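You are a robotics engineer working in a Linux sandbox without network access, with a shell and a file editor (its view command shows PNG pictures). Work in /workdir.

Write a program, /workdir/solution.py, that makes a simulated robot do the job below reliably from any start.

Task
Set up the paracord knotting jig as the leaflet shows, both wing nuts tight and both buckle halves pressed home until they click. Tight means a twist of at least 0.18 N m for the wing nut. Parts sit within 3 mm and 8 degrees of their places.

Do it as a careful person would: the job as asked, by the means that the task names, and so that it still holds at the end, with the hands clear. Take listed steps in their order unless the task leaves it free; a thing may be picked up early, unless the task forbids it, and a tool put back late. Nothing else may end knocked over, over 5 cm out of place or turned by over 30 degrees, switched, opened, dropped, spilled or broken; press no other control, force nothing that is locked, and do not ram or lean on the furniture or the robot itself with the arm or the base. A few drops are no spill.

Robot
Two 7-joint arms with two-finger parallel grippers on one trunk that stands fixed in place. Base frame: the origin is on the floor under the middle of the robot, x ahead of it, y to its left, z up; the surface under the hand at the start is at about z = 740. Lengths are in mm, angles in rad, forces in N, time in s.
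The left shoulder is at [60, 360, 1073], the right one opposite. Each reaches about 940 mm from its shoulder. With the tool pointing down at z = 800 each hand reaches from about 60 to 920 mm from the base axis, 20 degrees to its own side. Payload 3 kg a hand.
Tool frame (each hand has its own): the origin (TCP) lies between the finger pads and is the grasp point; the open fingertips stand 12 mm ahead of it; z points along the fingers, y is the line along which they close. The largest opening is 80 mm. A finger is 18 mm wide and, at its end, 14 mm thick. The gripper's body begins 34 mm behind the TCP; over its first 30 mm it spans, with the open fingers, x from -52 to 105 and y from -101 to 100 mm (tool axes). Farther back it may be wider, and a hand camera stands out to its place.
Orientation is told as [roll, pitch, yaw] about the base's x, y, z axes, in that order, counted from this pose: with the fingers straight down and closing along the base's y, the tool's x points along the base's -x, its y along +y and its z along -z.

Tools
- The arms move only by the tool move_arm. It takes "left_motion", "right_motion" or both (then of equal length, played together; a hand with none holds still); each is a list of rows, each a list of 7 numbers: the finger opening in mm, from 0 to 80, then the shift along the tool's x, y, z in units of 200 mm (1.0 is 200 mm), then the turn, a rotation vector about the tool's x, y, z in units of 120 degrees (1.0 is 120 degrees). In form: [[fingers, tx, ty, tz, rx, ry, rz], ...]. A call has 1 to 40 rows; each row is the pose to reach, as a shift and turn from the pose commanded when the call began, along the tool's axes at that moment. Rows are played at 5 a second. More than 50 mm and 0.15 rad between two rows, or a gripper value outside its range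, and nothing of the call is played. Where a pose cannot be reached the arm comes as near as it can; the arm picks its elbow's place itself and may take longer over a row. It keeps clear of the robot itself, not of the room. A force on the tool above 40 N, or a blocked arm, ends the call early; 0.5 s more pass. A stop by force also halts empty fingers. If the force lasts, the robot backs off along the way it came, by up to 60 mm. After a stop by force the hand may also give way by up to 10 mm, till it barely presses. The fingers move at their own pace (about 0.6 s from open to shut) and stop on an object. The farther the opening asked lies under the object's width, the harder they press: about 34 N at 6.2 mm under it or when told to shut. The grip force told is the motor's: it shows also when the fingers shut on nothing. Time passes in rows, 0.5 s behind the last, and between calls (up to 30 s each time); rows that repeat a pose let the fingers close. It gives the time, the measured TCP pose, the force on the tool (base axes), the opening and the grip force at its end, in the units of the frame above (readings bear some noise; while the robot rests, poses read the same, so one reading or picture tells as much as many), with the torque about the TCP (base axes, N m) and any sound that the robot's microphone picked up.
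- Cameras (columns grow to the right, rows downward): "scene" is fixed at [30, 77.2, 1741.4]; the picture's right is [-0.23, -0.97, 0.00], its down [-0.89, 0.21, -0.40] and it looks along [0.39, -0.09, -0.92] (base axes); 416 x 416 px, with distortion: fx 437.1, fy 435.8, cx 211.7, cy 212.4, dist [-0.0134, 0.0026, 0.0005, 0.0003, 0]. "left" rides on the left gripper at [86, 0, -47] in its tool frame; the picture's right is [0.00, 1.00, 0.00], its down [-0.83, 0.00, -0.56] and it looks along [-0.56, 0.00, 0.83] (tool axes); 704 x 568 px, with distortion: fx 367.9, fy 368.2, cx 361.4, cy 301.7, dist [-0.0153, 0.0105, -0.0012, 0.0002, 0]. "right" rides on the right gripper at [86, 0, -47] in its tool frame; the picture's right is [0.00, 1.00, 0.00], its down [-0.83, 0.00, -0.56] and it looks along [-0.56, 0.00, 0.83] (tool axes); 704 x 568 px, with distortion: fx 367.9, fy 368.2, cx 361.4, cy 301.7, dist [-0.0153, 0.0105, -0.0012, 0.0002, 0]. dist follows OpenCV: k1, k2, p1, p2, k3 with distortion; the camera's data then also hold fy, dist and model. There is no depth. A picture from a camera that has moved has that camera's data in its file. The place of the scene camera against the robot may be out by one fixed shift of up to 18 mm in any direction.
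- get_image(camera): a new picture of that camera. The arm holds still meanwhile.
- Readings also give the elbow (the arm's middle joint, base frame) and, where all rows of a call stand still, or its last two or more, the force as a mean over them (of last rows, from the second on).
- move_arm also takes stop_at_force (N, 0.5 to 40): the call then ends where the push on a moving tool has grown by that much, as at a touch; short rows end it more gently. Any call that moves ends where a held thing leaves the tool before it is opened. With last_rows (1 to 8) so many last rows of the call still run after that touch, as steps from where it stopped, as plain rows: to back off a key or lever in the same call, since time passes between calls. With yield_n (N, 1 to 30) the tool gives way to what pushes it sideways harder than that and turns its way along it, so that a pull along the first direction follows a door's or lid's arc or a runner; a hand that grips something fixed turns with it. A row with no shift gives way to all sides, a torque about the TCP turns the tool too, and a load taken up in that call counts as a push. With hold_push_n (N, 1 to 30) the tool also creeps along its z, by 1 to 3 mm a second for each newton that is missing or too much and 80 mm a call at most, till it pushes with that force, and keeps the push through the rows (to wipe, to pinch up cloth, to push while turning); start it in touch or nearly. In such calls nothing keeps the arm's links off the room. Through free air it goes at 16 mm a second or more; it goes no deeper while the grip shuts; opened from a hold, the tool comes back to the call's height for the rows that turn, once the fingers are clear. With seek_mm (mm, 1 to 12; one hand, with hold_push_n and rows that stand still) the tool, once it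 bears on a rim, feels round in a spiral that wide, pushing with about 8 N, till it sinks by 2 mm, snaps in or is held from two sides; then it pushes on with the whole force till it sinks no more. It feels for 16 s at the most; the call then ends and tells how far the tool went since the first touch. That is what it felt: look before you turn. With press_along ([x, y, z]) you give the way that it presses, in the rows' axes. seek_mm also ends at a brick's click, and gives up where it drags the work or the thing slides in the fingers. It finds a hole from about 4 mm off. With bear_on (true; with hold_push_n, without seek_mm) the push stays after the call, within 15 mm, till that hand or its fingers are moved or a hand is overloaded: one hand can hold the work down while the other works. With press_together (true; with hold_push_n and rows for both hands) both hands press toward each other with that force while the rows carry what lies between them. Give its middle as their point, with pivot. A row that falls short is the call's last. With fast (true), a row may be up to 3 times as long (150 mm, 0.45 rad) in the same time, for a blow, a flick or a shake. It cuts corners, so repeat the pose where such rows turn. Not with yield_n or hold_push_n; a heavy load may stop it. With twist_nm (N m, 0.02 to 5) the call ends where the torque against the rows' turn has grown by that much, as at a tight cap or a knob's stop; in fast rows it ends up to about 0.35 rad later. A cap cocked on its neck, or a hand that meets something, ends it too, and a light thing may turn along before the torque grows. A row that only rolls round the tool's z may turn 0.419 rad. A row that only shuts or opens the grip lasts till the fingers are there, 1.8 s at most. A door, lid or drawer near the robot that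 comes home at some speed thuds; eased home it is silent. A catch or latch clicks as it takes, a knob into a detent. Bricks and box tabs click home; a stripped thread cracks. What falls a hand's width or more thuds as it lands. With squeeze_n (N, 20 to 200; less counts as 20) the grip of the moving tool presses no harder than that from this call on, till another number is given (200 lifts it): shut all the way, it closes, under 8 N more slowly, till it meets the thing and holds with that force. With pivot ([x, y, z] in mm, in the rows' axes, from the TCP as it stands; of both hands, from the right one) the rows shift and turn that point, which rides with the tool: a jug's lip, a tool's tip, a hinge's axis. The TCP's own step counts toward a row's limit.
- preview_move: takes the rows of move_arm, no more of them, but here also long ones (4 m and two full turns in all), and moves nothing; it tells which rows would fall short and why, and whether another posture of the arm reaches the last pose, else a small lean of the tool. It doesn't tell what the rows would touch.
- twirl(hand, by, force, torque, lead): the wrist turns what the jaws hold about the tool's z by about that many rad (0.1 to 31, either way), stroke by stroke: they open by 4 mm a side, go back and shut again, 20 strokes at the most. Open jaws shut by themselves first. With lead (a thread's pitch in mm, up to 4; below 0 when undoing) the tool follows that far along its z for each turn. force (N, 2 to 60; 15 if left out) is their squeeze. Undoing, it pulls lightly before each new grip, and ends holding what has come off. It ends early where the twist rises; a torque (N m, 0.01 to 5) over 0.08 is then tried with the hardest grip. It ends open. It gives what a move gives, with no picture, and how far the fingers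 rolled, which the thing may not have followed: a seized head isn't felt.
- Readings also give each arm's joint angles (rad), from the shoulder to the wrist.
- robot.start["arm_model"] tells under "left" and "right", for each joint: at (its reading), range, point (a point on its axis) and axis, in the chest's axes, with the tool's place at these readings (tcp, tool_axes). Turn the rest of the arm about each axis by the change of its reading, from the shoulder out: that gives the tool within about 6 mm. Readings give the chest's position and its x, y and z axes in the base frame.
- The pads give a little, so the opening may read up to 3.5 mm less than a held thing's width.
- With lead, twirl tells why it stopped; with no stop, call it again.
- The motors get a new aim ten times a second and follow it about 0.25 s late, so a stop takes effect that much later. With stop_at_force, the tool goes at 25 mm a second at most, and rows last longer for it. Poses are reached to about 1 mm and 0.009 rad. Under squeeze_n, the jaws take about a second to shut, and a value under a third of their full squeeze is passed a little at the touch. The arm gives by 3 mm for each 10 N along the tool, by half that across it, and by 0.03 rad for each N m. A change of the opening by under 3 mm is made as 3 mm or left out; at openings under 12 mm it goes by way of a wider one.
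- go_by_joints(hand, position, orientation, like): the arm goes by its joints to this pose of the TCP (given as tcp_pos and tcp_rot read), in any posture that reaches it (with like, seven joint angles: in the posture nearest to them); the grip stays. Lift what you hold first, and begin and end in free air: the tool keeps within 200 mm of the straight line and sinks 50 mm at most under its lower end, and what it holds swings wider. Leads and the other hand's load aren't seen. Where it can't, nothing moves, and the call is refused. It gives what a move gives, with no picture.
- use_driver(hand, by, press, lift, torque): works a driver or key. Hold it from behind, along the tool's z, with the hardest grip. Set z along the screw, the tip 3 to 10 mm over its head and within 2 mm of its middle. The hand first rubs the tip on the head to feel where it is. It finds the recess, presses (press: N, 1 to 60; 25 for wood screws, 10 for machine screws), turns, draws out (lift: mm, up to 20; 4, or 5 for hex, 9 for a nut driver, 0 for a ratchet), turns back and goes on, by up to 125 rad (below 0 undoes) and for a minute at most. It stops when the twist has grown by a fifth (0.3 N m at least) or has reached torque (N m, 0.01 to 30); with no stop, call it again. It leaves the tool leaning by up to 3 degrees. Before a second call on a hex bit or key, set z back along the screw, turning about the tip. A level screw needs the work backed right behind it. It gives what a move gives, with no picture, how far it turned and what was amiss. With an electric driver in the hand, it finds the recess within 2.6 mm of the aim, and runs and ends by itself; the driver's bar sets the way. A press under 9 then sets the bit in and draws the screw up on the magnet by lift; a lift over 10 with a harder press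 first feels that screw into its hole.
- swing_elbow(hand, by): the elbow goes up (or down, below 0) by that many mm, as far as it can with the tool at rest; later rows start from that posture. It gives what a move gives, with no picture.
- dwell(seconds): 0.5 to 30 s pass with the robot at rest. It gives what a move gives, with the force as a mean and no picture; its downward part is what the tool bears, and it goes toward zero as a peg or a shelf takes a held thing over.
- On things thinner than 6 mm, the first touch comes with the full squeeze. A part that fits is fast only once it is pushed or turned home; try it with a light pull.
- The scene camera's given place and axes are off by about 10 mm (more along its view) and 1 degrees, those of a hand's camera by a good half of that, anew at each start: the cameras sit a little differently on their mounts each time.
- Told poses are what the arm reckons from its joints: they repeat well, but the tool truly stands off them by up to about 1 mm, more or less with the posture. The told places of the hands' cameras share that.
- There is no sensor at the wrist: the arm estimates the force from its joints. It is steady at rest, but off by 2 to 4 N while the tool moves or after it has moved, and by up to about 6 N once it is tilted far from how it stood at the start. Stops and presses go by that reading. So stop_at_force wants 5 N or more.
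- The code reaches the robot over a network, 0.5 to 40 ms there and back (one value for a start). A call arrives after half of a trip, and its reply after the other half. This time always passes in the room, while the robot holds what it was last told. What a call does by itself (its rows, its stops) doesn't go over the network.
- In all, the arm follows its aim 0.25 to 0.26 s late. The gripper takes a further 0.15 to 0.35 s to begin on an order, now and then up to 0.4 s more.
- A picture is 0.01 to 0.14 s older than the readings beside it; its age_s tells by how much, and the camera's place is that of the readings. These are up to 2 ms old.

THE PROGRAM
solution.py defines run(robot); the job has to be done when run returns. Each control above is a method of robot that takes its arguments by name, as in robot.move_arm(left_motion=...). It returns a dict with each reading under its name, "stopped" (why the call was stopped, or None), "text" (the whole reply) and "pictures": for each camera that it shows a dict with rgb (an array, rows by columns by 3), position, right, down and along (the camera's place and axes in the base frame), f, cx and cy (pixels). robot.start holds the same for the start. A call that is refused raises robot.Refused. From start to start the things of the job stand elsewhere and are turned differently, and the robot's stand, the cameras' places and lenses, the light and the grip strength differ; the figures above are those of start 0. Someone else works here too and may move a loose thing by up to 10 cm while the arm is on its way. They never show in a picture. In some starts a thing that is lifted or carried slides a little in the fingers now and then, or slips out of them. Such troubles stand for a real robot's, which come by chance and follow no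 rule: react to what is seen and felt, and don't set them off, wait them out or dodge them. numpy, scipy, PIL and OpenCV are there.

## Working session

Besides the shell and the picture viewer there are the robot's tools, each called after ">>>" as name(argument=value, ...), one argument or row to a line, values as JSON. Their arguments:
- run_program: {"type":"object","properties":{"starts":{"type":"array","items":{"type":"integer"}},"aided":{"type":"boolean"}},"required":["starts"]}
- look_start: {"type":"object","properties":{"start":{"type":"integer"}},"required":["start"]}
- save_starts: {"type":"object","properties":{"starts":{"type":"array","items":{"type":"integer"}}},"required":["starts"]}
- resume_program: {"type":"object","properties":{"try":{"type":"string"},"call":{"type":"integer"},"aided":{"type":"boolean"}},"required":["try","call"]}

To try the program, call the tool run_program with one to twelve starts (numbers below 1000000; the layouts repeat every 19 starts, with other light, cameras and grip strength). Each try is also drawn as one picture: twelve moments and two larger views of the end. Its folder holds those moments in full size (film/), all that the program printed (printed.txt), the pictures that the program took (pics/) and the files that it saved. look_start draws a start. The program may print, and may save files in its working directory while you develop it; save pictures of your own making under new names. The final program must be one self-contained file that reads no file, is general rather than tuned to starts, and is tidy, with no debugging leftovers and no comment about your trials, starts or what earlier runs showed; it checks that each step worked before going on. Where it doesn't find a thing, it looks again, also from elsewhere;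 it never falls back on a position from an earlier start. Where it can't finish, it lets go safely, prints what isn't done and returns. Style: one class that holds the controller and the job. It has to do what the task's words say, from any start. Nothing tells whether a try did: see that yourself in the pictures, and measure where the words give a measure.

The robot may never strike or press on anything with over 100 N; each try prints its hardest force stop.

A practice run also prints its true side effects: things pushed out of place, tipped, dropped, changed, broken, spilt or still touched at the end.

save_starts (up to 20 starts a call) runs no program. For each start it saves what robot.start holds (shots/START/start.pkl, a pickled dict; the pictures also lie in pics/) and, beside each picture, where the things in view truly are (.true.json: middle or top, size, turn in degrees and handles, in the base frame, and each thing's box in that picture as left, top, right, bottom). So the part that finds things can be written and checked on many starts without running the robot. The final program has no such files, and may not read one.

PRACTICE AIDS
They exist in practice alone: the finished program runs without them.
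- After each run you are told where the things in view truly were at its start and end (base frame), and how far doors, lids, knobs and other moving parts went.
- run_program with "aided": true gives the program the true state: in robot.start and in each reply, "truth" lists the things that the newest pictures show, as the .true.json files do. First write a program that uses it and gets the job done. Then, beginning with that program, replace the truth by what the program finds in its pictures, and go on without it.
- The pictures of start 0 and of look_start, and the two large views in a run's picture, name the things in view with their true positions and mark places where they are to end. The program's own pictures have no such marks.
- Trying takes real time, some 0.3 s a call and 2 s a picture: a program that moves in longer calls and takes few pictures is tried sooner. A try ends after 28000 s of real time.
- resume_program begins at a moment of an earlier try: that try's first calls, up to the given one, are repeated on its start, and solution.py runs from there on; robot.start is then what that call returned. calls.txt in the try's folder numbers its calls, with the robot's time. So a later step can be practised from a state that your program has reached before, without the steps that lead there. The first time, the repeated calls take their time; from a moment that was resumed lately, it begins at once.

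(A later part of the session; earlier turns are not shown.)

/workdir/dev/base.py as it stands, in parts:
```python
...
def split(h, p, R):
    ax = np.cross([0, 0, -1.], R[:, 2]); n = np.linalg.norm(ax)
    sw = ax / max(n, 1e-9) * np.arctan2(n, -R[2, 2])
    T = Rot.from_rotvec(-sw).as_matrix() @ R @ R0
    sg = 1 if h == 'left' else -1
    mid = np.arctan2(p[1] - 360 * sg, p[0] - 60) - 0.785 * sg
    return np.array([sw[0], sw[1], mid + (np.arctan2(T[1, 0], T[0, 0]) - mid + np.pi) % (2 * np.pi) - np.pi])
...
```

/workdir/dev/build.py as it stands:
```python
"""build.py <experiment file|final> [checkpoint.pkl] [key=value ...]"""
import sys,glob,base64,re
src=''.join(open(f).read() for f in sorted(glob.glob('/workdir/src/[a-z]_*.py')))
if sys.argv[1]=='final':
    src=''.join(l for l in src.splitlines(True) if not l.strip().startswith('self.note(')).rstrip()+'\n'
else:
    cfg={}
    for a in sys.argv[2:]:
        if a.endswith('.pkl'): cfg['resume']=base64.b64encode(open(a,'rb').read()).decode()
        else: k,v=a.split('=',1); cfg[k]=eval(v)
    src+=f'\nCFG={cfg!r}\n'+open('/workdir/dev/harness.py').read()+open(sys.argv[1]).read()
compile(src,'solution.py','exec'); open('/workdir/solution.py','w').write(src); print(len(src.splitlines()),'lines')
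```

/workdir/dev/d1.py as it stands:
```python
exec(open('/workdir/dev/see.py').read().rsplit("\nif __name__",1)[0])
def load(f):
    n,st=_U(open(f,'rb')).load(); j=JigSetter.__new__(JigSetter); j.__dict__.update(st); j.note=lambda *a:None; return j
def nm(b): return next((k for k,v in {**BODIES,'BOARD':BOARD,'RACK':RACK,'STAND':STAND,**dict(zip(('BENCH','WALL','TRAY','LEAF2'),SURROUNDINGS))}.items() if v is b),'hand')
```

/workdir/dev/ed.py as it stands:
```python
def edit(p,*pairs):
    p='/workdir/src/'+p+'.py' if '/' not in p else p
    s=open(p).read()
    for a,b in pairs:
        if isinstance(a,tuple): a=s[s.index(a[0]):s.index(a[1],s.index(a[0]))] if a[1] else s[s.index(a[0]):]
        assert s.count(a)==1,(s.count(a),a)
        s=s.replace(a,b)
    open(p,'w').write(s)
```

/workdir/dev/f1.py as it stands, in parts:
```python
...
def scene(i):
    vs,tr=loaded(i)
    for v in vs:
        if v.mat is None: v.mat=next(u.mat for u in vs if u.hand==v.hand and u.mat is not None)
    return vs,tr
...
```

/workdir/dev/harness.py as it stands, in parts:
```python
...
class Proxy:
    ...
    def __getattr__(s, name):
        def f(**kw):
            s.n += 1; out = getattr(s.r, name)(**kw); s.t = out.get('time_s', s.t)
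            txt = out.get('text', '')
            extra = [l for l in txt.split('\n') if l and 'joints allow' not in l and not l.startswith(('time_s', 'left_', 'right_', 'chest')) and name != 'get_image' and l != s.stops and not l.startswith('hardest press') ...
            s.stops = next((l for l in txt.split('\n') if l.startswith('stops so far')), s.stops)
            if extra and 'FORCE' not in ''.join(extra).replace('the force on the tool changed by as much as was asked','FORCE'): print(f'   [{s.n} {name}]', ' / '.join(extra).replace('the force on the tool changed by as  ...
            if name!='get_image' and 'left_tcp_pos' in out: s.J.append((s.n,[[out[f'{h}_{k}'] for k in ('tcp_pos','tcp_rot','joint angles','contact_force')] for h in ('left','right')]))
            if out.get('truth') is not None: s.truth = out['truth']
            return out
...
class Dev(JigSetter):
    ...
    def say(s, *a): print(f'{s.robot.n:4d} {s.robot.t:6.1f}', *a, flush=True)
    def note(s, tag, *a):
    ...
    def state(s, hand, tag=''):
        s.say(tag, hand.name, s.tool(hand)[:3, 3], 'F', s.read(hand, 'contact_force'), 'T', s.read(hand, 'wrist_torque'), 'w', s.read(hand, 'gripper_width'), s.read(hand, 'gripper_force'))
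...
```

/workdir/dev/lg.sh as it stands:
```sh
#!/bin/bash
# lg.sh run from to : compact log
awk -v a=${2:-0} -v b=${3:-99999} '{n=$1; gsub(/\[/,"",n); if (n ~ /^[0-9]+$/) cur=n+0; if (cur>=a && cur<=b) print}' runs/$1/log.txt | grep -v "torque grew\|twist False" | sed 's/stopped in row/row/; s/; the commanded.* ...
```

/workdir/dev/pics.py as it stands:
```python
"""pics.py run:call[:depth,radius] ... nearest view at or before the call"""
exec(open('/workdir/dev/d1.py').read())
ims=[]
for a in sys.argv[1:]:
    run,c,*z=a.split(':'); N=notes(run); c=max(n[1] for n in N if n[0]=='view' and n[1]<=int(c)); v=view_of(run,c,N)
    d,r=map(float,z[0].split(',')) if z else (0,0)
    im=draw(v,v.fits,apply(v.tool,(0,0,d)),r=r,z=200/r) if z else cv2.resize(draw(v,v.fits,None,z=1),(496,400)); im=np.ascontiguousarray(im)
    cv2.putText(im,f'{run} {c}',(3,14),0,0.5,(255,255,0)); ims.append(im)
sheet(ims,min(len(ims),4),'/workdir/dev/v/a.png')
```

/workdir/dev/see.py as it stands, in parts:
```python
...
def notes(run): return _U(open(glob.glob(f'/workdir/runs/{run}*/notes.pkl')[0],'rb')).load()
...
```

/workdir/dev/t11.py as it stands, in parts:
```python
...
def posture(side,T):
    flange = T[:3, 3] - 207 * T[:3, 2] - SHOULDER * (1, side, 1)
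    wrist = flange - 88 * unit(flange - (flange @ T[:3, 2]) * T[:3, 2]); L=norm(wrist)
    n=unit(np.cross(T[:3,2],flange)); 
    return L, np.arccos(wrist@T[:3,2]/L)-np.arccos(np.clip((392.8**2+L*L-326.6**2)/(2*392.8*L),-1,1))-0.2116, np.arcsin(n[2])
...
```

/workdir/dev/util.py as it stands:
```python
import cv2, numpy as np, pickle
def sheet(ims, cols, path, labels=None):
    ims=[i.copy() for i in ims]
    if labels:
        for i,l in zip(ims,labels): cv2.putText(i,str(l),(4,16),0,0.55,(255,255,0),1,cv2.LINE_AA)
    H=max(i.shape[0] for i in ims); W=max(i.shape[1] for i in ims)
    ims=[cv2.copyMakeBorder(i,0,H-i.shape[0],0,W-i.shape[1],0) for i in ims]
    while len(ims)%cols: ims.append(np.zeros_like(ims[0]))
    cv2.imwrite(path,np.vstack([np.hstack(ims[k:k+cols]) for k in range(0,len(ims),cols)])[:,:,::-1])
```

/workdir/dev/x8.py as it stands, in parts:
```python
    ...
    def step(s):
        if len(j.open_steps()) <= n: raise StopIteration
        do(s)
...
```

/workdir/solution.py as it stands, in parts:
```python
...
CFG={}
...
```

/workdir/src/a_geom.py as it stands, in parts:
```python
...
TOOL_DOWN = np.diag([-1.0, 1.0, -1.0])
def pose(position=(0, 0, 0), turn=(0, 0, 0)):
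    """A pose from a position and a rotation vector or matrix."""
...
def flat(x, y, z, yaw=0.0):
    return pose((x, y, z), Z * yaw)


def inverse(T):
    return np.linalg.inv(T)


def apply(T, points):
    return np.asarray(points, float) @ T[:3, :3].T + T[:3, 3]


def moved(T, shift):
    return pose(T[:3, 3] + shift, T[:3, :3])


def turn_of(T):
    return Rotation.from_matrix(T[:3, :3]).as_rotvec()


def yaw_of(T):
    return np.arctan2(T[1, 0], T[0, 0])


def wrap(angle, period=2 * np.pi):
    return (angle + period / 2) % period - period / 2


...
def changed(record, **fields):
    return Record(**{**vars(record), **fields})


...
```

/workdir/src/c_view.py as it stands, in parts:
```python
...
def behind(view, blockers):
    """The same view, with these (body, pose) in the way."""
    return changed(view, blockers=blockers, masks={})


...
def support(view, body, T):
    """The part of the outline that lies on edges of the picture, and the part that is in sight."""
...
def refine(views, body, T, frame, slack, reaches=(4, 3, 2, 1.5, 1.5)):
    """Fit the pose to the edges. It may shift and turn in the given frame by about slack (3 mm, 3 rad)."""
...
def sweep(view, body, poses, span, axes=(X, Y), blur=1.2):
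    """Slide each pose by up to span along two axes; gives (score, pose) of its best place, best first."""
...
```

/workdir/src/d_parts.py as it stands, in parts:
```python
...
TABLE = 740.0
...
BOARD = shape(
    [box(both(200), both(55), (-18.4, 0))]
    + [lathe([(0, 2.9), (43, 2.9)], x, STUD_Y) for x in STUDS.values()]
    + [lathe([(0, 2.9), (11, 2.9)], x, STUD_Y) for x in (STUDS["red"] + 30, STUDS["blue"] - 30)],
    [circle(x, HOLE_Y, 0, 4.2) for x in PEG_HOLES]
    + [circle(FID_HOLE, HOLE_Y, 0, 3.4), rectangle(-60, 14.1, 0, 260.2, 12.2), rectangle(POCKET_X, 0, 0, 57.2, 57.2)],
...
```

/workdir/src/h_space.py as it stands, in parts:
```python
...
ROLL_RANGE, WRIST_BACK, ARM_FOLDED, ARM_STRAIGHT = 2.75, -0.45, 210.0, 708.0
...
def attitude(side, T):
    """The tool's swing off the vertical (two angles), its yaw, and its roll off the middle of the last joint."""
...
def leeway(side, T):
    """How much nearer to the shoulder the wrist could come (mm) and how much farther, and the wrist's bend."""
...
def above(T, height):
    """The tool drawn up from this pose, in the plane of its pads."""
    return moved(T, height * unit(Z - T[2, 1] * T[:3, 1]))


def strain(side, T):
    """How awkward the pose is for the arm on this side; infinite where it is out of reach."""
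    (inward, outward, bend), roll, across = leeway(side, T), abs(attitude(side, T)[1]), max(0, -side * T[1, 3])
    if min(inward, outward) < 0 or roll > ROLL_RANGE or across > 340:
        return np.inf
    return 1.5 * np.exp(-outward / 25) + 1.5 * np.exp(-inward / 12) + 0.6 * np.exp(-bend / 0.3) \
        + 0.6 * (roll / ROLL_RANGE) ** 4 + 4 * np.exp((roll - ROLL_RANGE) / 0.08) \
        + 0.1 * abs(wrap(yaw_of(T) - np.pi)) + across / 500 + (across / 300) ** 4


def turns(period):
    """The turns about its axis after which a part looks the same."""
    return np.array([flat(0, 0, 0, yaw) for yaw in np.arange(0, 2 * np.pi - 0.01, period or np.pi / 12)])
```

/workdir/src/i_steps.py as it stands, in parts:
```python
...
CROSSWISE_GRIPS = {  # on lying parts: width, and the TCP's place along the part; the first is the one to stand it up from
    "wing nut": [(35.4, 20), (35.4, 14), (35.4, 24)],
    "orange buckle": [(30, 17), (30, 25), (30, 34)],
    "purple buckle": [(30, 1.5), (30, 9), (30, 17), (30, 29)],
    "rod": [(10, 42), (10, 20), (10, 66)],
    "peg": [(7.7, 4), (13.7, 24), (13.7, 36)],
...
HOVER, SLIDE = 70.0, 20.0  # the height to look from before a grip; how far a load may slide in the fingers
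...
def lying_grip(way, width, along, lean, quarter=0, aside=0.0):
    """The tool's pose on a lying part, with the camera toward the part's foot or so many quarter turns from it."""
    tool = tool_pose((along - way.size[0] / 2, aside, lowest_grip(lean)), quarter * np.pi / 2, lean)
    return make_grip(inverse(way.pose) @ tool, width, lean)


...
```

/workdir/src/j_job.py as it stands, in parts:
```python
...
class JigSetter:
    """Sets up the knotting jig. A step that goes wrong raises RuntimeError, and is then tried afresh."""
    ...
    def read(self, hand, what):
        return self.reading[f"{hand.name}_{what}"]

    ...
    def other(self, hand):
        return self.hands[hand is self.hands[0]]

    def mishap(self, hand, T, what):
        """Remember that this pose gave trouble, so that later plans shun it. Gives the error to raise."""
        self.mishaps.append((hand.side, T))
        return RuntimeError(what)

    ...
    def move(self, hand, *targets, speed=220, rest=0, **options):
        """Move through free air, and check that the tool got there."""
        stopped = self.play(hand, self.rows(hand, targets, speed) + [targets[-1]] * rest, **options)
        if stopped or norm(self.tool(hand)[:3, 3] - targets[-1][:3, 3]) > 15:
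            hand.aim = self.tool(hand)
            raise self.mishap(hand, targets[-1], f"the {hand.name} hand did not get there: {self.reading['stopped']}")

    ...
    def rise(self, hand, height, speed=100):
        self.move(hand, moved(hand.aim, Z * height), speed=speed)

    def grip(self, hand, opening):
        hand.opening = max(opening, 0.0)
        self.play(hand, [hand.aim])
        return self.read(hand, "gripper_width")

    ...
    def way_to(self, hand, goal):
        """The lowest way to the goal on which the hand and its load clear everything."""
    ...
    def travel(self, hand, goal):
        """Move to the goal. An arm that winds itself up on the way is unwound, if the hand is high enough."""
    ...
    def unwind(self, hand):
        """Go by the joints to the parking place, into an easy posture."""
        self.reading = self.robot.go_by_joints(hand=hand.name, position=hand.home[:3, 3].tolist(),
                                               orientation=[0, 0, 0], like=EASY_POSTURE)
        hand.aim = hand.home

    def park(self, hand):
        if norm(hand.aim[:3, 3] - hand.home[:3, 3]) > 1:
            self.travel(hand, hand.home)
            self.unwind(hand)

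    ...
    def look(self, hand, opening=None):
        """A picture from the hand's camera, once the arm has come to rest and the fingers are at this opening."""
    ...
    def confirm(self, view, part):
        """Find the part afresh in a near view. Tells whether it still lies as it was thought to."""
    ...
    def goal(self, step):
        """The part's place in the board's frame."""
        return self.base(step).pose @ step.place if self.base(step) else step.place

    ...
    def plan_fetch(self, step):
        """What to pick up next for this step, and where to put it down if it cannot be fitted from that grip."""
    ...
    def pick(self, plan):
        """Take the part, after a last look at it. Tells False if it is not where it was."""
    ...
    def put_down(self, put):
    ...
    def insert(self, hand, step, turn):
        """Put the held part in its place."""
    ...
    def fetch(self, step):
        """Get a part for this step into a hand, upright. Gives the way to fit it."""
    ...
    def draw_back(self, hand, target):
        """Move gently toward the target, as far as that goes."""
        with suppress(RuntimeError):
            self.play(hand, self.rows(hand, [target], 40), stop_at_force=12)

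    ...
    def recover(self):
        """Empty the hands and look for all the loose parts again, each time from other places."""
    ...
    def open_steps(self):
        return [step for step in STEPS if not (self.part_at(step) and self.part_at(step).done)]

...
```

```bash
cd /workdir && cp -r src /tmp/src_bak2 && python - <<'E'
import sys; sys.path.insert(0,'dev')
from ed import edit
edit('j_job',(("        known, fits = self.scene.board, []\n","        self.note(\"board\", score"),
'''        known, fits = self.scene.board, []
        for span, steps, handicap, enough in ((3, 0, 0.0, 1.0), (22, 2, 0.03, 0.6), (45, 12, 0.05, 0.0)):
            turned = [known @ flat(0, 0, 0, 0.012 * step) for step in range(-steps, steps + 1)]
            for _, T in sweep(view, BOARD, turned, span, blur=1.5)[:3]:
                seen = behind(view, view.blockers + [(part.kind.body, T @ part.pose) for part in self.fitted])
                fit = refine([seen], BOARD, T, T, [3, 3, 0, 0, 0, 0.01])
                fits.append((support(seen, BOARD, fit)[0] - handicap, fit))
            score, fit = max(fits, key=lambda option: option[0])
            if score > enough:
                break
'''))
E
cat dev/lib.py | head -12; export OMP_NUM_THREADS=1 OPENBLAS_NUM_THREADS=1; python dev/t30.py 041_start70 041_start69 041_start71 2>&1 | tail -40
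```

```text
import sys,glob,pickle,json,time
sys.path.insert(0,'/workdir/dev')
from util import sheet
for _f in sorted(glob.glob('/workdir/src/[a-z]_*.py')): exec(compile(open(_f).read(),_f,'exec'))
np.set_printoptions(precision=2,suppress=True,linewidth=170)
def data(i): return pickle.load(open(glob.glob(f'/workdir/runs/00[789]_start{i}/log.pkl')[0],'rb'))
def tool_of(r,h): return pose(r[h+'_tcp_pos'],Rotation.from_euler('xyz',r[h+'_tcp_rot']).as_matrix()@TOOL_DOWN)
def u8(im,g=0.7): return (255*(np.clip(im,0,255)/255.)**g).astype(np.uint8)
def draw(view,items,centre=None,r=80,z=3,g=0.7):
    if centre is None: c=np.array([352,284]); x0,y0,w,h=0,0,704,568
    else:
        c=project(view,np.array(centre,float)); x0,y0,w,h=int(c[0]-r),int(c[1]-r),2*r,2*r
   041_start71 468 pert [14.1  0.8] err 1.2 0.77 ref 0.77
   041_start71 468 pert [20.4 -1.3] err 1.2 0.76 ref 0.77
2 of 66 47
```

```bash
cd /workdir && cat > dev/t31.py <<'E'
exec(open('/workdir/dev/d1.py').read())
for a in sys.argv[1:]:
    run,ck=a.split(':'); j=load(f'/workdir/runs/{run}/ck{ck}.pkl'); t=time.time(); j.mishaps=[]
    p=j.plan_fetch(j.open_steps()[0]); T=p.put.pose@p.grip.pose
    print(a,p.hand.name,'pick',round(p.cost,1),'lean',p.grip.lean,'tilt',round(p.tilt,2),'put',round(p.put.cost,1),T[:3,3].round(),T[:3,2].round(2),'leeway',np.round(leeway(p.hand.side,T),2),'roll',round(attitude(p.hand.side,T)[1],2),'strain',round(strain(p.hand.side,T),2),round(time.time()-t))
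E
ls runs/041_start75/ck*.pkl | tr '\n' ' '; export OMP_NUM_THREADS=1; python dev/t31.py 041_start75:133 041_start75:187 041_start75:234 041_start70:219 041_start70:365
cat > dev/t32.py <<'E'
"""model bend vs real joint 6; tilted poses"""
exec(open('/workdir/dev/d1.py').read())
R=[]
for r in sorted(sum([glob.glob(f'/workdir/runs/{p}_start*') for p in sys.argv[1:]],[])):
    J=next(n for n in notes(r.split('/')[-1]) if n[0]=='joints')[2]
    for i,side in enumerate((1,-1)):
        last=None
        for n,x in J:
            p,o,q,_=x[i]; T=pose(p,Rotation.from_euler('xyz',o).as_matrix()@TOOL_DOWN)
            if -T[2,2]<np.cos(0.58) and p[2]<770 and (last is None or n-last>6):
                last=n; print(r[-11:],n,'lr'[i],np.round(p),T[:3,2].round(2),'lee',np.round(leeway(side,T),2),'roll',round(attitude(side,T)[1],2),'q',np.round(q,1))
E
python dev/t32.py 035 037 041
```

```text
runs/041_start75/ck112.pkl runs/041_start75/ck133.pkl runs/041_start75/ck142.pkl runs/041_start75/ck145.pkl runs/041_start75/ck148.pkl runs/041_start75/ck187.pkl runs/041_start75/ck198.pkl runs/041_start75/ck234.pkl runs/041_start75/ck356.pkl runs/041_start75/ck46.pkl runs/041_start75/ck483.pkl runs/041_start75/ck529.pkl runs/041_start75/ck581.pkl runs/041_start75/ck601.pkl runs/041_start75/ck621.pkl runs/041_start75/ck643.pkl runs/041_start75/ck664.pkl runs/041_start75/ck686.pkl runs/041_start75/ck70.pkl runs/041_start75/ck708.pkl runs/041_start75/ck731.pkl runs/041_start75/ck752.pkl runs/041_start75/ck775.pkl runs/041_start75/ck795.pkl runs/041_start75/ck827.pkl runs/041_start75/ck94.pkl 041_start75:133 left pick 4.1 lean 0.5 tilt 0.19 put 8.7 [336. -65. 762.] [ 0.77  0.   -0.64] leeway [ 84.55 309.85  -0.03] roll -1.36 strain 1.14 1
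041_start75:187 right pick 6.0 lean 0.5 tilt 0.19 put 8.7 [357. 180. 762.] [ 0.39 -0.67 -0.64] leeway [363.42  55.97   1.37] roll 0.24 strain 0.86 1
041_start75:234 left pick 4.0 lean 0.18 tilt 0.0 put 9.3 [343. -63. 755.] [ 0.09 -0.16 -0.98] leeway [ 92.63 301.52   0.01] roll 0.72 strain 0.81 8
041_start70:219 right pick 3.5 lean 0.0 tilt 0.0 put 9.9 [400.  19. 754.] [ 0.  0. -1.] leeway [149.38 271.94   0.3 ] roll -0.05 strain 0.42 7
041_start70:365 right pick 6.3 lean -0.52 tilt 0.0 put 11.9 [335.  94. 757.] [-0.   -0.5  -0.87] leeway [295.34 157.31   1.03] roll -0.24 strain 0.38 3
035_start19 346 l [392.  88. 766.] [ 0.67  0.38 -0.64] lee [121.22 355.35   0.16] roll -1.15 q [ 1.5  0.5 -0.6  2.5 -1.3  0.6 -0.3]
035_start19 492 r [405. 111. 763.] [ 0.67 -0.38 -0.64] lee [211.49 182.84   0.61] roll 0.9 q [-1.4 -0.9  2.5  1.9 -0.6  0.7 -0.8]
035_start30 139 l [410.  96. 763.] [ 0.    0.77 -0.64] lee [285.42 212.58   1.08] roll -0.14 q [ 0.8  0.6  0.   2.1 -0.6  1.2 -0.3]
035_start30 324 l [ 411. -159.  764.] [ 0.57  0.53 -0.63] lee [287.52 102.09   0.99] roll -0.75 q [-1.4 -1.1  2.5  1.6 -0.3  1.  -1.1]
035_start31 295 l [440.  96. 764.] [-0.66 -0.39 -0.64] lee [283.2  214.8    0.97] roll 1.92 q [-0.2  0.7  0.5  2.1  0.3  1.   0.6]
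035_start31 157 r [461.  93. 765.] [-0.   -0.77 -0.63] lee [413.07  30.04   1.62] roll -0.06 q [ 0.7  1.2  0.5  1.1 -0.8  1.8 -0.3]
035_start33 143 l [380. -94. 766.] [ 0.77 -0.   -0.64] lee [ 86.74 272.34  -0.02] roll -1.41 q [ 1.1  0.6  0.   2.2 -1.7  0.8 -0.5]
035_start33 291 r [415. 190. 763.] [ 0.39 -0.67 -0.64] lee [372.82  29.24   1.41] roll 0.31 q [ 1.   1.2  0.4  1.1 -1.   1.7 -0.6]
037_start39 180 l [330.   5. 764.] [ 0.77 -0.   -0.64] lee [ 53.11 370.93  -0.18] roll -1.43 q [ 2.4  1.2 -1.1  2.6 -0.3 -0.2 -1.1]
037_start41 271 l [462.  36. 768.] [ 0.58 -0.   -0.81] lee [ 28.89 323.2   -0.31] roll 1.46 q [-0.5  1.2  1.2  2.4 -2.2  1.2  2.1]
037_start41 161 r [480.  17. 765.] [ 0.38 -0.67 -0.64] lee [275.73 152.35   0.93] roll 0.57 q [ 1.5  0.9 -0.6  1.8 -0.3  1.  -0.8]
037_start51 174 r [362. 104. 764.] [ 0.67 -0.38 -0.63] lee [216.92 201.72   0.63] roll 0.84 q [ 1.2  0.7  0.   2.  -1.1  1.  -0.5]
037_start55 219 l [ 383. -145.  765.] [ 0.77  0.   -0.64] lee [110.55 226.86   0.1 ] roll -1.35 q [ 1.4  0.7 -0.3  2.  -1.5  0.6 -0.6]
037_start56 139 l [316. -24. 764.] [ 0.77 -0.   -0.63] lee [ 72.14 351.82  -0.09] roll -1.37 q [ 2.1  1.  -0.6  2.2  2.  -0.4 -3.4]
041_start69 278 l [438.  95. 764.] [-0.67 -0.38 -0.64] lee [282.54 215.46   0.97] roll 1.91 q [-0.2  0.8  0.6  2.1  0.3  1.   0.6]
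041_start69 163 r [460.  97. 764.] [ 0.   -0.77 -0.63] lee [414.54  27.61   1.62] roll -0.07 q [ 0.9  1.2  0.2  1.1 -0.6  1.7 -0.4]
041_start70 471 r [359.  96. 765.] [ 0.58 -0.53 -0.63] lee [261.34 176.32   0.86] roll 0.73 q [ 1.1  0.7  0.1  1.9 -1.   1.2 -0.6]
041_start71 146 l [380. -95. 764.] [-0.66  0.39 -0.64] lee [415.51  54.1    1.63] roll 1.22 q [0.7 1.  0.2 1.3 0.1 1.6 0.3]
041_start71 269 r [ 379. -100.  762.] [ 0.79 -0.08 -0.61] lee [ 13.93 407.87  -0.38] roll 1.37 q [ 2.1  1.1 -0.7  2.7  0.7 -0.4 -1.8]
041_start75 388 l [ 361. -103.  762.] [ 0.64  0.46 -0.61] lee [241.78 184.32   0.76] roll -0.53 q [ 1.3  0.7 -0.   1.9 -1.   1.1 -0.3]
041_start75 261 r [316. -25. 762.] [-0.46  0.64 -0.61] lee [137.86 348.91   0.24] roll -2.45 q [ 0.9  0.5 -0.3  2.4  1.5  1.   0. ]
```

```bash
cd /workdir && python - <<'E'
import sys; sys.path.insert(0,'dev')
from ed import edit
edit('j_job',
(("    def play(self, hand, poses, **options):","            short = \"out of reach\""),
'''    def motion(self, hand, poses):
        """These poses as the rows of a call."""
        rows = [[np.clip(hand.opening, 0, 80), *D[:3, 3] / 200, *turn_of(D) / np.radians(120)] for D in inverse(hand.aim) @ poses]
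        return {f"{hand.name}_motion": np.array(rows).tolist()}

    def can_follow(self, hand, poses):
        """Whether the arm gets through these poses from its present posture."""
        some = poses[::-1 - (len(poses) - 1) // 40][::-1]
        return "short by" not in self.robot.preview_move(**self.motion(hand, some))["text"]

    def play(self, hand, poses, **options):
        """Send the tool through these poses, one a row. Tells whether that was stopped."""
        for first in range(0, len(poses), 40):
            batch = poses[first:first + 40]
            self.reading = self.robot.move_arm(**self.motion(hand, batch), **options)
'''),
(("    def travel(self, hand, goal):","    def unwind(self, hand):"),
'''    def travel(self, hand, goal):
        """Move to the goal. An arm that would wind itself up on the way starts afresh from its parking place."""
        poses = self.way_to(hand, goal)
        if not self.can_follow(hand, poses):
            self.draw_back(hand, moved(hand.aim, Z * max(TABLE + 220 - hand.aim[2, 3], 0)))
            if hand.aim[2, 3] > TABLE + 180 - 15 * self.failures:
                self.unwind(hand)
            poses = self.way_to(hand, goal)
            if not self.can_follow(hand, poses):
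                raise self.mishap(hand, goal, f"the {hand.name} arm cannot reach far enough")
        self.move(hand, *poses)

'''),
('''            self.rise(hand, 1.5)
''','''            self.rise(hand, 0.3)
'''),
('''PROBES[:None if step.kind.name == "rod block" else 1]''','''PROBES[:None if step.kind.name in TIPPY else 1]'''))
edit('i_steps',('''FELT_HOME =''','''TIPPY = "collar", "rod block"  # they turn in the fingers when pressed on a rim
FELT_HOME ='''),('grip.pose @ pose(Z * 0.8), cost=3.0','grip.pose @ pose(Z * 3), cost=3.0'))
E
python dev/build.py dev/x8.py runs/041_start75/ck133.pkl steps=1 verbose=1; cat dev/x8.py
```

```text
2009 lines

def experiment(j):
    """resume; stop after CFG['steps'] more steps"""
    j.failures = CFG.get('recover', 0); n = len(j.open_steps()) - CFG.get('steps', 1); do = j.do_step
    def step(s):
        if len(j.open_steps()) <= n: raise StopIteration
        do(s)
    j.do_step = step
    with suppress(StopIteration): j.run()
```

>>> resume_program(
  try="041_start75",
  call=133,
)

```text
start 75: the program ran to its end; ended at 520 s after 122 calls; force stops 0; side effects: none; picture: runs/042_start75/film.png
truly, at the start (base frame, mm): jig board middle [510.0, 25.0, 772.0], turned -90.0 degrees; red end block middle [378.0, 197.0, 763.0], turned 15.0 degrees; nylon collar middle [353.0, 137.0, 744.0], turned -21.0 degrees; blue end block middle [314.0, -108.0, 764.0], turned -76.0 degrees; rod block middle [394.0, 65.0, 758.0], turned -174.0 degrees; knotting rod middle [510.0, 349.0, 792.0], turned -90.0 degrees; cord peg middle [368.0, 407.0, 760.0], turned -157.0 degrees; knotting rod middle [510.0, 301.0, 792.0], turned -90.0 degrees; cord peg middle [285.0, 143.0, 760.0], turned 1.0 degrees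; knotting rod middle [460.0, 349.0, 792.0], turned -90.0 degrees; cord peg middle [301.0, 392.0, 760.0], turned 27.0 degrees; knotting rod middle [460.0, 301.0, 792.0], turned -90.0 degrees; cord peg middle [571.0, 289.0, 747.0], turned 88.0 degrees; rod spacer middle [304.0, 60.0, 745.0], turned -165.0 degrees; lacing fid middle [510.0, -253.0, 784.0], turned -90.0 degrees; pronged buckle middle [391.0, -30.0, 745.0], turned -49.0 degrees
truly, at the end (base frame, mm): jig board middle [511.0, 24.0, 772.0], turned -90.0 degrees; red end block middle [490.0, 170.0, 783.0], turned -90.0 degrees; nylon collar middle [489.0, 198.0, 790.0], turned -16.0 degrees; blue end block middle [489.0, -21.0, 784.0], turned 90.0 degrees; nylon collar middle [488.0, -49.0, 790.0], turned 124.0 degrees; rod block middle [394.0, 65.0, 758.0], turned -174.0 degrees; knotting rod middle [510.0, 349.0, 792.0], turned -90.0 degrees; cord peg middle [368.0, 407.0, 760.0], turned -157.0 degrees; knotting rod middle [510.0, 301.0, 792.0], turned -90.0 degrees; cord peg middle [285.0, 143.0, 760.0], turned 1.0 degrees; knotting rod middle [460.0, 349.0, 792.0], turned -90.0 degrees; cord peg middle [301.0, 392.0, 760.0], turned 27.0 degrees; knotting rod middle [460.0, 301.0, 792.0], turned -90.0 degrees; cord peg middle [571.0, 289.0, 747.0], turned 88.0 degrees; core ball middle [360.0, -203.0, 754.0], turned -20.0 degrees; rod spacer middle [304.0, 60.0, 745.0], turned -165.0 degrees
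 133    0.0 == 4 wing nut
 133    0.0 plan wing nut [619. 318. 747.] left cost 4.09 lean 0.50 yaw -1.99
   [134 preview_move] every row is in reach
 137  255.2 confirm 0.33 [-3.07 -2.  ] True
   [145 preview_move] left hand would fall short: row 17, 18 (row 17: joint 6, 7 at its end (1 is at the shoulder); short by 23.0 mm and 0.07 rad; another posture of the arm reaches the last pose)
   [148 preview_move] every row is in reach
 153  288.2 plan wing nut [341. -65. 740.] right cost 5.49 lean 0.00 yaw 1.57
   [154 preview_move] every row is in reach
   [157 preview_move] every row is in reach
 160  299.6 confirm 0.56 [-3.17 -1.21] True
   [168 preview_move] every row is in reach
 171  314.9 load 0.54 [ 2.49  0.02 -1.97] [-0.  -0.1 -1.1] -3.2
 175  322.4 mouth True 5.99
 175  322.4 lower 5.99 [ 0.27 -0.73 -5.98]
   [250 move_arm] stopped in row 8 (right hand): the torque grew by the amount asked
   [251 move_arm] stopped in row 4 (right hand): the torque grew by the amount asked
 251  517.1 twist True 0.64
 252  518.3 strokes 11
```

```bash
cd /workdir && python - <<'E'
import sys; sys.path.insert(0,'dev')
from ed import edit
edit('j_job',('"short by" not in','"fall short" not in'))
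edit('h_space',(("    (inward, outward, bend), roll, across =","\n\ndef turns"),
'''    (inward, outward, bend), roll = leeway(side, T), abs(attitude(side, T)[1])
    if min(inward, outward) < 0 or roll > ROLL_RANGE or -side * T[1, 3] > 340:
        return np.inf
    across = max(0, *-side * apply(T, [(0, 0, 0), (0, 0, -180)])[:, 1])
    return 1.5 * np.exp(-outward / 25) + 1.5 * np.exp(-inward / 12) + (4.6 + 4 * T[2, 2]) * np.exp(-bend / 0.3) \\
        + 0.6 * (roll / ROLL_RANGE) ** 4 + 4 * np.exp((roll - ROLL_RANGE) / 0.08) \\
        + 0.1 * abs(wrap(yaw_of(T) - np.pi)) + across / 500 + (across / 300) ** 4
'''))
edit('/workdir/dev/harness.py',("'joints allow' not in l","'joints allow' not in l and 'every row is' not in l"))
E
export OMP_NUM_THREADS=1; python dev/t31.py 041_start75:133 041_start75:187 041_start75:234 041_start70:219 041_start70:365; python dev/build.py dev/x8.py runs/041_start70/ck219.pkl steps=2 verbose=1
```

```text
041_start75:133 left pick 4.1 lean 0.5 tilt 0.19 put 8.8 [337. -68. 762.] [ 0.67  0.39 -0.64] leeway [205.65 240.21   0.58] roll -0.84 strain 0.88 1
041_start75:187 right pick 6.4 lean 0.5 tilt 0.19 put 9.8 [357. 180. 762.] [ 0.39 -0.67 -0.64] leeway [363.42  55.97   1.37] roll 0.24 strain 1.99 1
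041_start75:234 left pick 4.1 lean 0.18 tilt 0.0 put 9.9 [343. -64. 755.] [-0.   -0.18 -0.98] leeway [104.07 295.01   0.07] roll 0.2 strain 0.81 9
041_start70:219 right pick 3.5 lean 0.0 tilt 0.0 put 10.3 [400.  19. 754.] [ 0.  0. -1.] leeway [149.38 271.94   0.3 ] roll -0.05 strain 0.42 7
041_start70:365 right pick 6.5 lean -0.52 tilt 0.0 put 12.7 [335.  94. 757.] [-0.   -0.5  -0.87] leeway [295.34 157.31   1.03] roll -0.24 strain 0.7 4
2010 lines
```

>>> resume_program(
  try="041_start70",
  call=219,
)

```text
start 70: the program ran to its end; ended at 1391 s after 475 calls; force stops 0; side effects: none; picture: runs/043_start70/film.png
truly, at the start (base frame, mm): jig board middle [510.0, -25.0, 772.0], turned -90.0 degrees; red end block middle [333.0, 110.0, 763.0], turned -111.0 degrees; nylon collar middle [636.0, 296.0, 744.0], turned 112.0 degrees; blue end block middle [310.0, -176.0, 764.0], turned -104.0 degrees; nylon collar middle [399.0, 39.0, 744.0], turned 154.0 degrees; rod block middle [313.0, 4.0, 758.0], turned -104.0 degrees; knotting rod middle [510.0, 299.0, 792.0], turned -90.0 degrees; cord peg middle [315.0, 184.0, 760.0], turned -1.0 degrees; knotting rod middle [510.0, 251.0, 792.0], turned -90.0 degrees; cord peg middle [269.0, 257.0, 760.0], turned 83.0 degrees; knotting rod middle [460.0, 299.0, 792.0], turned -90.0 degrees; cord peg middle [407.0, 89.0, 760.0], turned -38.0 degrees; knotting rod middle [460.0, 251.0, 792.0], turned -90.0 degrees; cord peg middle [672.0, 222.0, 760.0], turned -77.0 degrees; core ball middle [269.0, -326.0, 754.0], turned 108.0 degrees; rod spacer middle [386.0, -191.0, 745.0], turned -3.0 degrees
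truly, at the end (base frame, mm): jig board middle [503.0, -32.0, 772.0], turned -91.0 degrees; blue end block middle [481.0, -77.0, 784.0], turned 91.0 degrees; nylon collar middle [481.0, -105.0, 790.0], turned 78.0 degrees; rod block middle [313.0, 4.0, 758.0], turned -104.0 degrees; cord peg middle [315.0, 184.0, 760.0], turned -1.0 degrees; cord peg middle [672.0, 222.0, 760.0], turned -77.0 degrees; core ball middle [269.0, -326.0, 754.0], turned 108.0 degrees; rod spacer middle [386.0, -191.0, 745.0], turned -3.0 degrees; lacing fid middle [500.0, -288.0, 784.0], turned -95.0 degrees; pronged buckle middle [323.0, -84.0, 745.0], turned 43.0 degrees; wing nut middle [480.0, -105.0, 805.0], turned 150.0 degrees; hollow buckle middle [484.0, -430.0, 745.0], turned -59.0 degrees; jig leaflet middle [691.0, -45.0, 873.0], turned -90.0 degrees; buckle holder middle [423.0, -303.0, 750.0], turned -95.0 degrees; orange cord plug middle [319.0, -480.0, 746.0], turned -90.0 degrees; orange cord plug middle [331.0, -515.0, 746.0], turned -90.0 degrees
604.2 place wing nut 0.22 [-3.09  2.74  0.  ]
 320  604.2 stock [507. -31.] 2 rod73 spa72 bal75 ora68 pur66 peg57 peg55 peg53 peg52 fid79 rod56 rod54 rod54 rod52 win55 win54 MISSING []
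 320  604.2 == 4 wing nut
 320  604.2 plan wing nut [407.  21. 748.] left cost 4.60 lean -0.52 yaw -1.64
 327  645.4 confirm 0.7 [0.13 0.31] False
 338  661.3 plan wing nut [ 405. -106.  748.] left cost 6.55 lean 0.18 yaw -0.52
 342  667.7 confirm 0.45 [1.93 2.73] False
 353  686.3 plan wing nut [397. -61. 740.] left cost 3.72 lean 0.00 yaw -0.52
 357  691.2 confirm 0.46 [-2.16 -1.17] True
 366  702.8 load 0.46 [ 1.43 -0.11 -1.64] [-0.   0.  -0.1] -2.1
 368  707.4 mouth True 6.14
 368  707.4 lower 6.14 [ 0.04 -0.13 -6.14]
   [438 move_arm] stopped in row 7 (left hand): the torque grew by the amount asked
   [439 move_arm] stopped in row 3 (left hand): the torque grew by the amount asked
 439  889.6 twist True 0.67
 440  890.7 strokes 11
 443  892.8 == 5 wing nut
 443  892.8 plan wing nut [409. 180. 749.] right cost 6.71 lean -0.52 yaw 2.97
 463  930.0 plan wing nut [335. 109. 748.] right cost 7.11 lean 0.18 yaw 1.57
 467  934.5 confirm 0.56 [-2.41  0.61] False
Trouble: there is no place to put the wing nut down
 508  984.3 place wing nut 0.22 [-4.2   2.66  2.  ]
 508  984.3 stock [505. -32.] 2 rod73 spa74 bal65 ora69 pur67 peg60 peg60 peg58 peg53 fid84 rod58 rod57 rod51 rod50 win50 MISSING []
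 508  984.3 == 5 wing nut
Trouble: there is no place to put the wing nut down
 549 1058.8 place wing nut 0.21 [-3.13  3.35  0.  ]
 549 1058.8 stock [505. -32.] 2 rod75 spa71 bal75 ora69 pur66 peg58 peg54 peg53 peg51 fid80 rod57 rod57 rod56 rod52 win52 MISSING []
 549 1058.8 == 5 wing nut
 549 1058.8 plan wing nut [333. 109. 748.] right cost 12.20 lean 0.18 yaw 1.55
 556 1098.7 width 25.7 34.5 [332.9  93.1 753.7]
Trouble: the right hand missed the wing nut
 597 1142.5 place wing nut 0.25 [-3.85  1.16  0.  ]
 597 1142.5 stock [505. -32.] 2 rod75 spa78 bal68 ora68 pur69 peg67 peg63 peg55 peg54 fid84 rod56 rod55 rod49 rod48 win57 MISSING []
 597 1142.5 == 5 wing nut
 597 1142.5 plan wing nut [340. 116. 740.] left cost 2.74 lean 0.00 yaw -1.25
 613 1192.2 load 0.38 [ 1.44  0.08 -0.96] [ 0.  -0.1  0. ] -1.7
 615 1197.2 mouth True 5.67
 615 1197.2 lower 5.67 [ 0.18 -0.2  -5.67]
   [689 move_arm] stopped in row 8 (left hand): the torque grew by the amount asked
   [690 move_arm] stopped in row 3 (left hand): the torque grew by the amount asked
 690 1387.4 twist True 0.52
 691 1388.6 strokes 11
```

```bash
cd /workdir && dev/lg.sh 043_start70 219 320 | cut -c1-160 | grep -v stock; python - <<'E'
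import sys; sys.path.insert(0,'dev')
from ed import edit
edit('i_steps',(("    if way.rolled:  # the fingers","\n\ndef let_go_poses"),
'''    if way.rolled:  # one finger may ride over the wing that rests on the ground, and meet the hub
        grip = lying_grip(way, 34.5, 17, 0.18, 2)
        return [(changed(grip, pose=grip.pose @ pose(Z * 0.8), narrowest=24, cost=3.0), np.pi / 2 - 0.18 - 0.88)]
    return [(lying_grip(way, *CROSSWISE_GRIPS["wing nut"][0], lean, 2 * (lean >= 0)),
             np.pi / 2 - abs(lean) - (0.88 if lean >= 0 else 0.62)) for lean in (0.18, 0.35, 0.5, -0.44, -0.6, -0.78, 0)]
'''))
E
cat > dev/x9.py <<'E'

def experiment(j):
    """resume; only fetch the next part, n times (a nut that stands is skipped)"""
    j.failures = CFG.get('recover', 0); step = j.open_steps()[0]
    for _ in range(CFG.get('n', 4)):
        try:
            if j.failures: j.recover()
            j.loose = [p for p in j.loose if not (p.kind is step.kind and p.way.upright and getattr(p, 'seen', 0))]
            plan = j.plan_fetch(step); j.note('plan', plan); j.say('tilt', round(plan.tilt, 2), 'rolled', plan.part.way.rolled, 'upright', plan.part.way.upright)
            if plan.part.way.upright:
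                j.park(j.other(plan.hand)); j.travel(plan.hand, above(plan.part.pose @ plan.turn @ plan.grip.pose, HOVER))
                j.say('STANDS', j.confirm(j.look(plan.hand, 60), plan.part)); plan.part.seen = 1; continue
            if j.pick(plan):
                j.say('width', j.read(plan.hand, 'gripper_width')); j.look(plan.hand); j.put_down(plan.put)
            j.failures = 0
        except RuntimeError as e: j.say('Trouble', e); j.failures += 1
E
python dev/build.py dev/x9.py runs/041_start70/ck219.pkl n=9 verbose=1
```

```text
 219 0.0 == 4 wing nut
 219 0.0 plan wing nut [382. -62. 748.] right cost 3.45 lean 0.00 yaw 0.05
 234 473.1 plan wing nut [407. 19. 748.] right cost 6.79 lean 0.18 yaw -0.00
 238 479.4 confirm 0.53 [1.86 2.1 ] False
Trouble: there is no place to put the wing nut down
 279 530.5 place wing nut 0.18 [1.86 -3.22 0. ]
 279 530.5 place wing nut 0.21 [-3.33 2.38 0. ]
 279 530.5 == 4 wing nut
Trouble: there is no place to put the wing nut down
 320 604.2 place wing nut 0.2 [3.13 2.62 0. ]
 320 604.2 place wing nut 0.22 [-3.09 2.74 0. ]
 320 604.2 == 4 wing nut
 320 604.2 plan wing nut [407. 21. 748.] left cost 4.60 lean -0.52 yaw -1.64
2017 lines
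```

>>> resume_program(
  try="041_start70",
  call=219,
)

```text
start 70: the program ran to its end; ended at 768 s after 187 calls; force stops 0; side effects: none; picture: runs/044_start70/film.png
truly, at the start (base frame, mm): jig board middle [510.0, -25.0, 772.0], turned -90.0 degrees; red end block middle [333.0, 110.0, 763.0], turned -111.0 degrees; nylon collar middle [636.0, 296.0, 744.0], turned 112.0 degrees; blue end block middle [310.0, -176.0, 764.0], turned -104.0 degrees; nylon collar middle [399.0, 39.0, 744.0], turned 154.0 degrees; rod block middle [313.0, 4.0, 758.0], turned -104.0 degrees; knotting rod middle [510.0, 299.0, 792.0], turned -90.0 degrees; cord peg middle [315.0, 184.0, 760.0], turned -1.0 degrees; knotting rod middle [510.0, 251.0, 792.0], turned -90.0 degrees; cord peg middle [269.0, 257.0, 760.0], turned 83.0 degrees; knotting rod middle [460.0, 299.0, 792.0], turned -90.0 degrees; cord peg middle [407.0, 89.0, 760.0], turned -38.0 degrees; knotting rod middle [460.0, 251.0, 792.0], turned -90.0 degrees; cord peg middle [672.0, 222.0, 760.0], turned -77.0 degrees; core ball middle [269.0, -326.0, 754.0], turned 108.0 degrees; rod spacer middle [386.0, -191.0, 745.0], turned -3.0 degrees
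truly, at the end (base frame, mm): jig board middle [506.0, -31.0, 772.0], turned -91.0 degrees; red end block middle [487.0, 117.0, 783.0], turned -91.0 degrees; nylon collar middle [487.0, 144.0, 790.0], turned 99.0 degrees; blue end block middle [484.0, -76.0, 784.0], turned 91.0 degrees; nylon collar middle [484.0, -104.0, 790.0], turned 78.0 degrees; rod block middle [313.0, 4.0, 758.0], turned -104.0 degrees; knotting rod middle [510.0, 299.0, 792.0], turned -90.0 degrees; cord peg middle [315.0, 184.0, 760.0], turned -1.0 degrees; knotting rod middle [510.0, 251.0, 792.0], turned -90.0 degrees; knotting rod middle [460.0, 299.0, 792.0], turned -90.0 degrees; cord peg middle [407.0, 89.0, 760.0], turned -38.0 degrees; knotting rod middle [460.0, 251.0, 792.0], turned -90.0 degrees; cord peg middle [672.0, 222.0, 760.0], turned -77.0 degrees; core ball middle [269.0, -326.0, 754.0], turned 108.0 degrees; rod spacer middle [386.0, -191.0, 745.0], turned -3.0 degrees; lacing fid middle [500.0, -288.0, 784.0], turned -95.0 degrees
 219    0.0 plan wing nut [382. -62. 748.] right cost 3.45 lean 0.00 yaw 0.05
 219    0.0 tilt 0.0 rolled False upright False
 228  468.6 width 13.9
 236  479.9 plan wing nut [407.  19. 748.] right cost 6.79 lean 0.18 yaw -0.00
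 236  479.9 tilt 0.51 rolled False upright False
 240  487.3 confirm 0.52 [2.32 1.92] False
 240  487.3 plan wing nut [409.  21. 748.] right cost 10.51 lean 0.18 yaw -0.05
 240  487.3 tilt 0.51 rolled True upright False
 247  498.1 width 14.7 24.0 [392.6  21.8 754.5]
 247  498.1 Trouble the right hand missed the wing nut
 288  544.1 place wing nut 0.22 [-3.85  1.47  0.  ]
 288  544.1 place wing nut 0.2 [-3.29  2.6   0.  ]
 288  544.1 stock [507. -31.] 2 rod76 spa74 bal66 ora70 pur67 peg62 peg62 peg59 peg53 fid84 rod60 rod58 rod53 rod52 win67 win58 MISSING []
 288  544.1 plan wing nut [408. 180. 750.] right cost 6.41 lean -0.52 yaw 2.97
 288  544.1 tilt 0.0 rolled False upright False
 297  588.3 width 34.8
 305  599.4 plan wing nut [337. 109. 748.] right cost 7.18 lean 0.18 yaw 1.57
 305  599.4 tilt 0.51 rolled False upright False
 309  604.0 confirm 0.54 [-1.85  0.87] False
 309  604.0 plan wing nut [335. 110. 748.] right cost 10.80 lean 0.18 yaw 1.55
 309  604.0 tilt 0.51 rolled True upright False
 316  613.4 width 15.6 24.0 [334.6  92.6 754.6]
 316  613.4 Trouble the right hand missed the wing nut
 357  657.8 place wing nut 0.18 [ 1.92 -3.61  0.  ]
 357  657.8 place wing nut 0.22 [-4.23  2.49  2.  ]
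 357  657.8 stock [507. -31.] 2 rod76 spa71 bal64 ora70 pur68 peg62 peg59 peg59 peg54 fid84 rod60 rod59 rod55 rod50 win65 win51 MISSING []
 357  657.8 plan wing nut [326. 120. 749.] left cost 4.57 lean -0.18 yaw -0.25
 357  657.8 tilt 0.0 rolled False upright False
 364  696.1 confirm 0.53 [0.45 0.28] False
 369  708.5 width 13.6
 377  719.6 plan wing nut [345.  94. 748.] right cost 5.90 lean 0.35 yaw -0.52
 377  719.6 tilt 0.34 rolled False upright False
 384  732.1 confirm 0.48 [2.51 1.07] False
 391  742.6 width 34.8
 399  755.8 plan wing nut [337.  79. 740.] left cost 5.03 lean 0.00 yaw 0.52
 399  755.8 tilt 0.0 rolled False upright True
 406  768.4 confirm 0.02 [3.2  3.26] True
 406  768.4 STANDS False
```

```bash
cd /workdir && cat > dev/x10.py <<'E'
_take = JigSetter.take
def take(j, hand, part, T, grip):
    if part.way.rolled and grip.width > 30:
        j.state(hand, 'down')
        for w in CFG.get('widths', (41, 37, 34, 31, 28, 22)):
            j.grip(hand, w); j.state(hand, w); j.look(hand)
        raise StopIteration
    _take(j, hand, part, T, grip)
JigSetter.take = take
def experiment(j):
    with suppress(StopIteration): j.fetch(j.open_steps()[0])
E
python dev/build.py dev/x10.py runs/041_start70/ck219.pkl verbose=1; python dev/pics.py 044_start70:299:10,70 044_start70:393:10,70 044_start70:406 044_start70:384:70,60
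```

```text
2012 lines
```

>>> resume_program(
  try="041_start70",
  call=219,
)

```text
start 70: the program ran to its end; ended at 510 s after 46 calls; force stops 0; side effects: knot nut is still touched; picture: runs/045_start70/film.png
truly, at the start (base frame, mm): jig board middle [510.0, -25.0, 772.0], turned -90.0 degrees; red end block middle [333.0, 110.0, 763.0], turned -111.0 degrees; nylon collar middle [636.0, 296.0, 744.0], turned 112.0 degrees; blue end block middle [310.0, -176.0, 764.0], turned -104.0 degrees; nylon collar middle [399.0, 39.0, 744.0], turned 154.0 degrees; rod block middle [313.0, 4.0, 758.0], turned -104.0 degrees; knotting rod middle [510.0, 299.0, 792.0], turned -90.0 degrees; cord peg middle [315.0, 184.0, 760.0], turned -1.0 degrees; knotting rod middle [510.0, 251.0, 792.0], turned -90.0 degrees; cord peg middle [269.0, 257.0, 760.0], turned 83.0 degrees; knotting rod middle [460.0, 299.0, 792.0], turned -90.0 degrees; cord peg middle [407.0, 89.0, 760.0], turned -38.0 degrees; knotting rod middle [460.0, 251.0, 792.0], turned -90.0 degrees; cord peg middle [672.0, 222.0, 760.0], turned -77.0 degrees; core ball middle [269.0, -326.0, 754.0], turned 108.0 degrees; rod spacer middle [386.0, -191.0, 745.0], turned -3.0 degrees
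truly, at the end (base frame, mm): jig board middle [506.0, -31.0, 772.0], turned -91.0 degrees; red end block middle [487.0, 117.0, 783.0], turned -91.0 degrees; nylon collar middle [487.0, 144.0, 790.0], turned 99.0 degrees; blue end block middle [484.0, -76.0, 784.0], turned 91.0 degrees; nylon collar middle [484.0, -104.0, 790.0], turned 78.0 degrees; rod block middle [313.0, 4.0, 758.0], turned -104.0 degrees; knotting rod middle [510.0, 299.0, 792.0], turned -90.0 degrees; cord peg middle [315.0, 184.0, 760.0], turned -1.0 degrees; knotting rod middle [510.0, 251.0, 792.0], turned -90.0 degrees; cord peg middle [269.0, 257.0, 760.0], turned 83.0 degrees; knotting rod middle [460.0, 299.0, 792.0], turned -90.0 degrees; cord peg middle [407.0, 89.0, 760.0], turned -38.0 degrees; knotting rod middle [460.0, 251.0, 792.0], turned -90.0 degrees; cord peg middle [672.0, 222.0, 760.0], turned -77.0 degrees; lacing fid middle [500.0, -288.0, 784.0], turned -95.0 degrees; wing nut middle [419.0, 179.0, 748.0], turned 80.0 degrees
 219    0.0 plan wing nut [382. -62. 748.] right cost 3.45 lean 0.00 yaw 0.05
 236  480.4 plan wing nut [407.  19. 748.] right cost 6.79 lean 0.18 yaw -0.00
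 240  487.4 confirm 0.54 [1.23 1.44] False
 240  487.4 plan wing nut [408.  21. 748.] right cost 10.35 lean 0.18 yaw -0.01
 247  498.2 down right [391.   20.6 754.3] F [-1.0, 0.1, 5.1] T [-0.04, 0.13, 0.01] w 55.7 0.1
 248  499.1 41 right [391.1  20.4 754.4] F [-0.1, 0.4, 3.0] T [-0.05, 0.22, -0.05] w 40.7 0.0
 251  501.4 37 right [391.1  20.5 754.5] F [0.0, 0.4, 2.9] T [-0.06, 0.23, -0.04] w 36.7 0.0
   [254 move_arm] stopped in row 1 (right hand): the held thing left the tool
 254  503.5 34 right [391.1  20.5 754.5] F [0.2, 0.4, 2.9] T [-0.05, 0.24, -0.04] w 33.9 24.5
 257  505.2 31 right [391.1  20.5 754.5] F [0.1, 0.4, 2.9] T [-0.06, 0.24, -0.05] w 33.9 24.6
 260  507.0 28 right [391.1  20.5 754.5] F [0.2, 0.3, 2.9] T [-0.05, 0.25, -0.04] w 33.9 24.8
 263  508.7 22 right [391.1  20.5 754.5] F [0.2, 0.5, 2.8] T [-0.07, 0.24, -0.05] w 33.9 24.2
```

```bash
cd /workdir && python dev/pics.py 045_start70:250:5,110 045_start70:253:5,110 045_start70:256:5,110 045_start70:265:5,110 044_start70:299:5,110 044_start70:393:5,110 044_start70:384:70,110 044_start70:406:70,280
```

```text
(no output)
```

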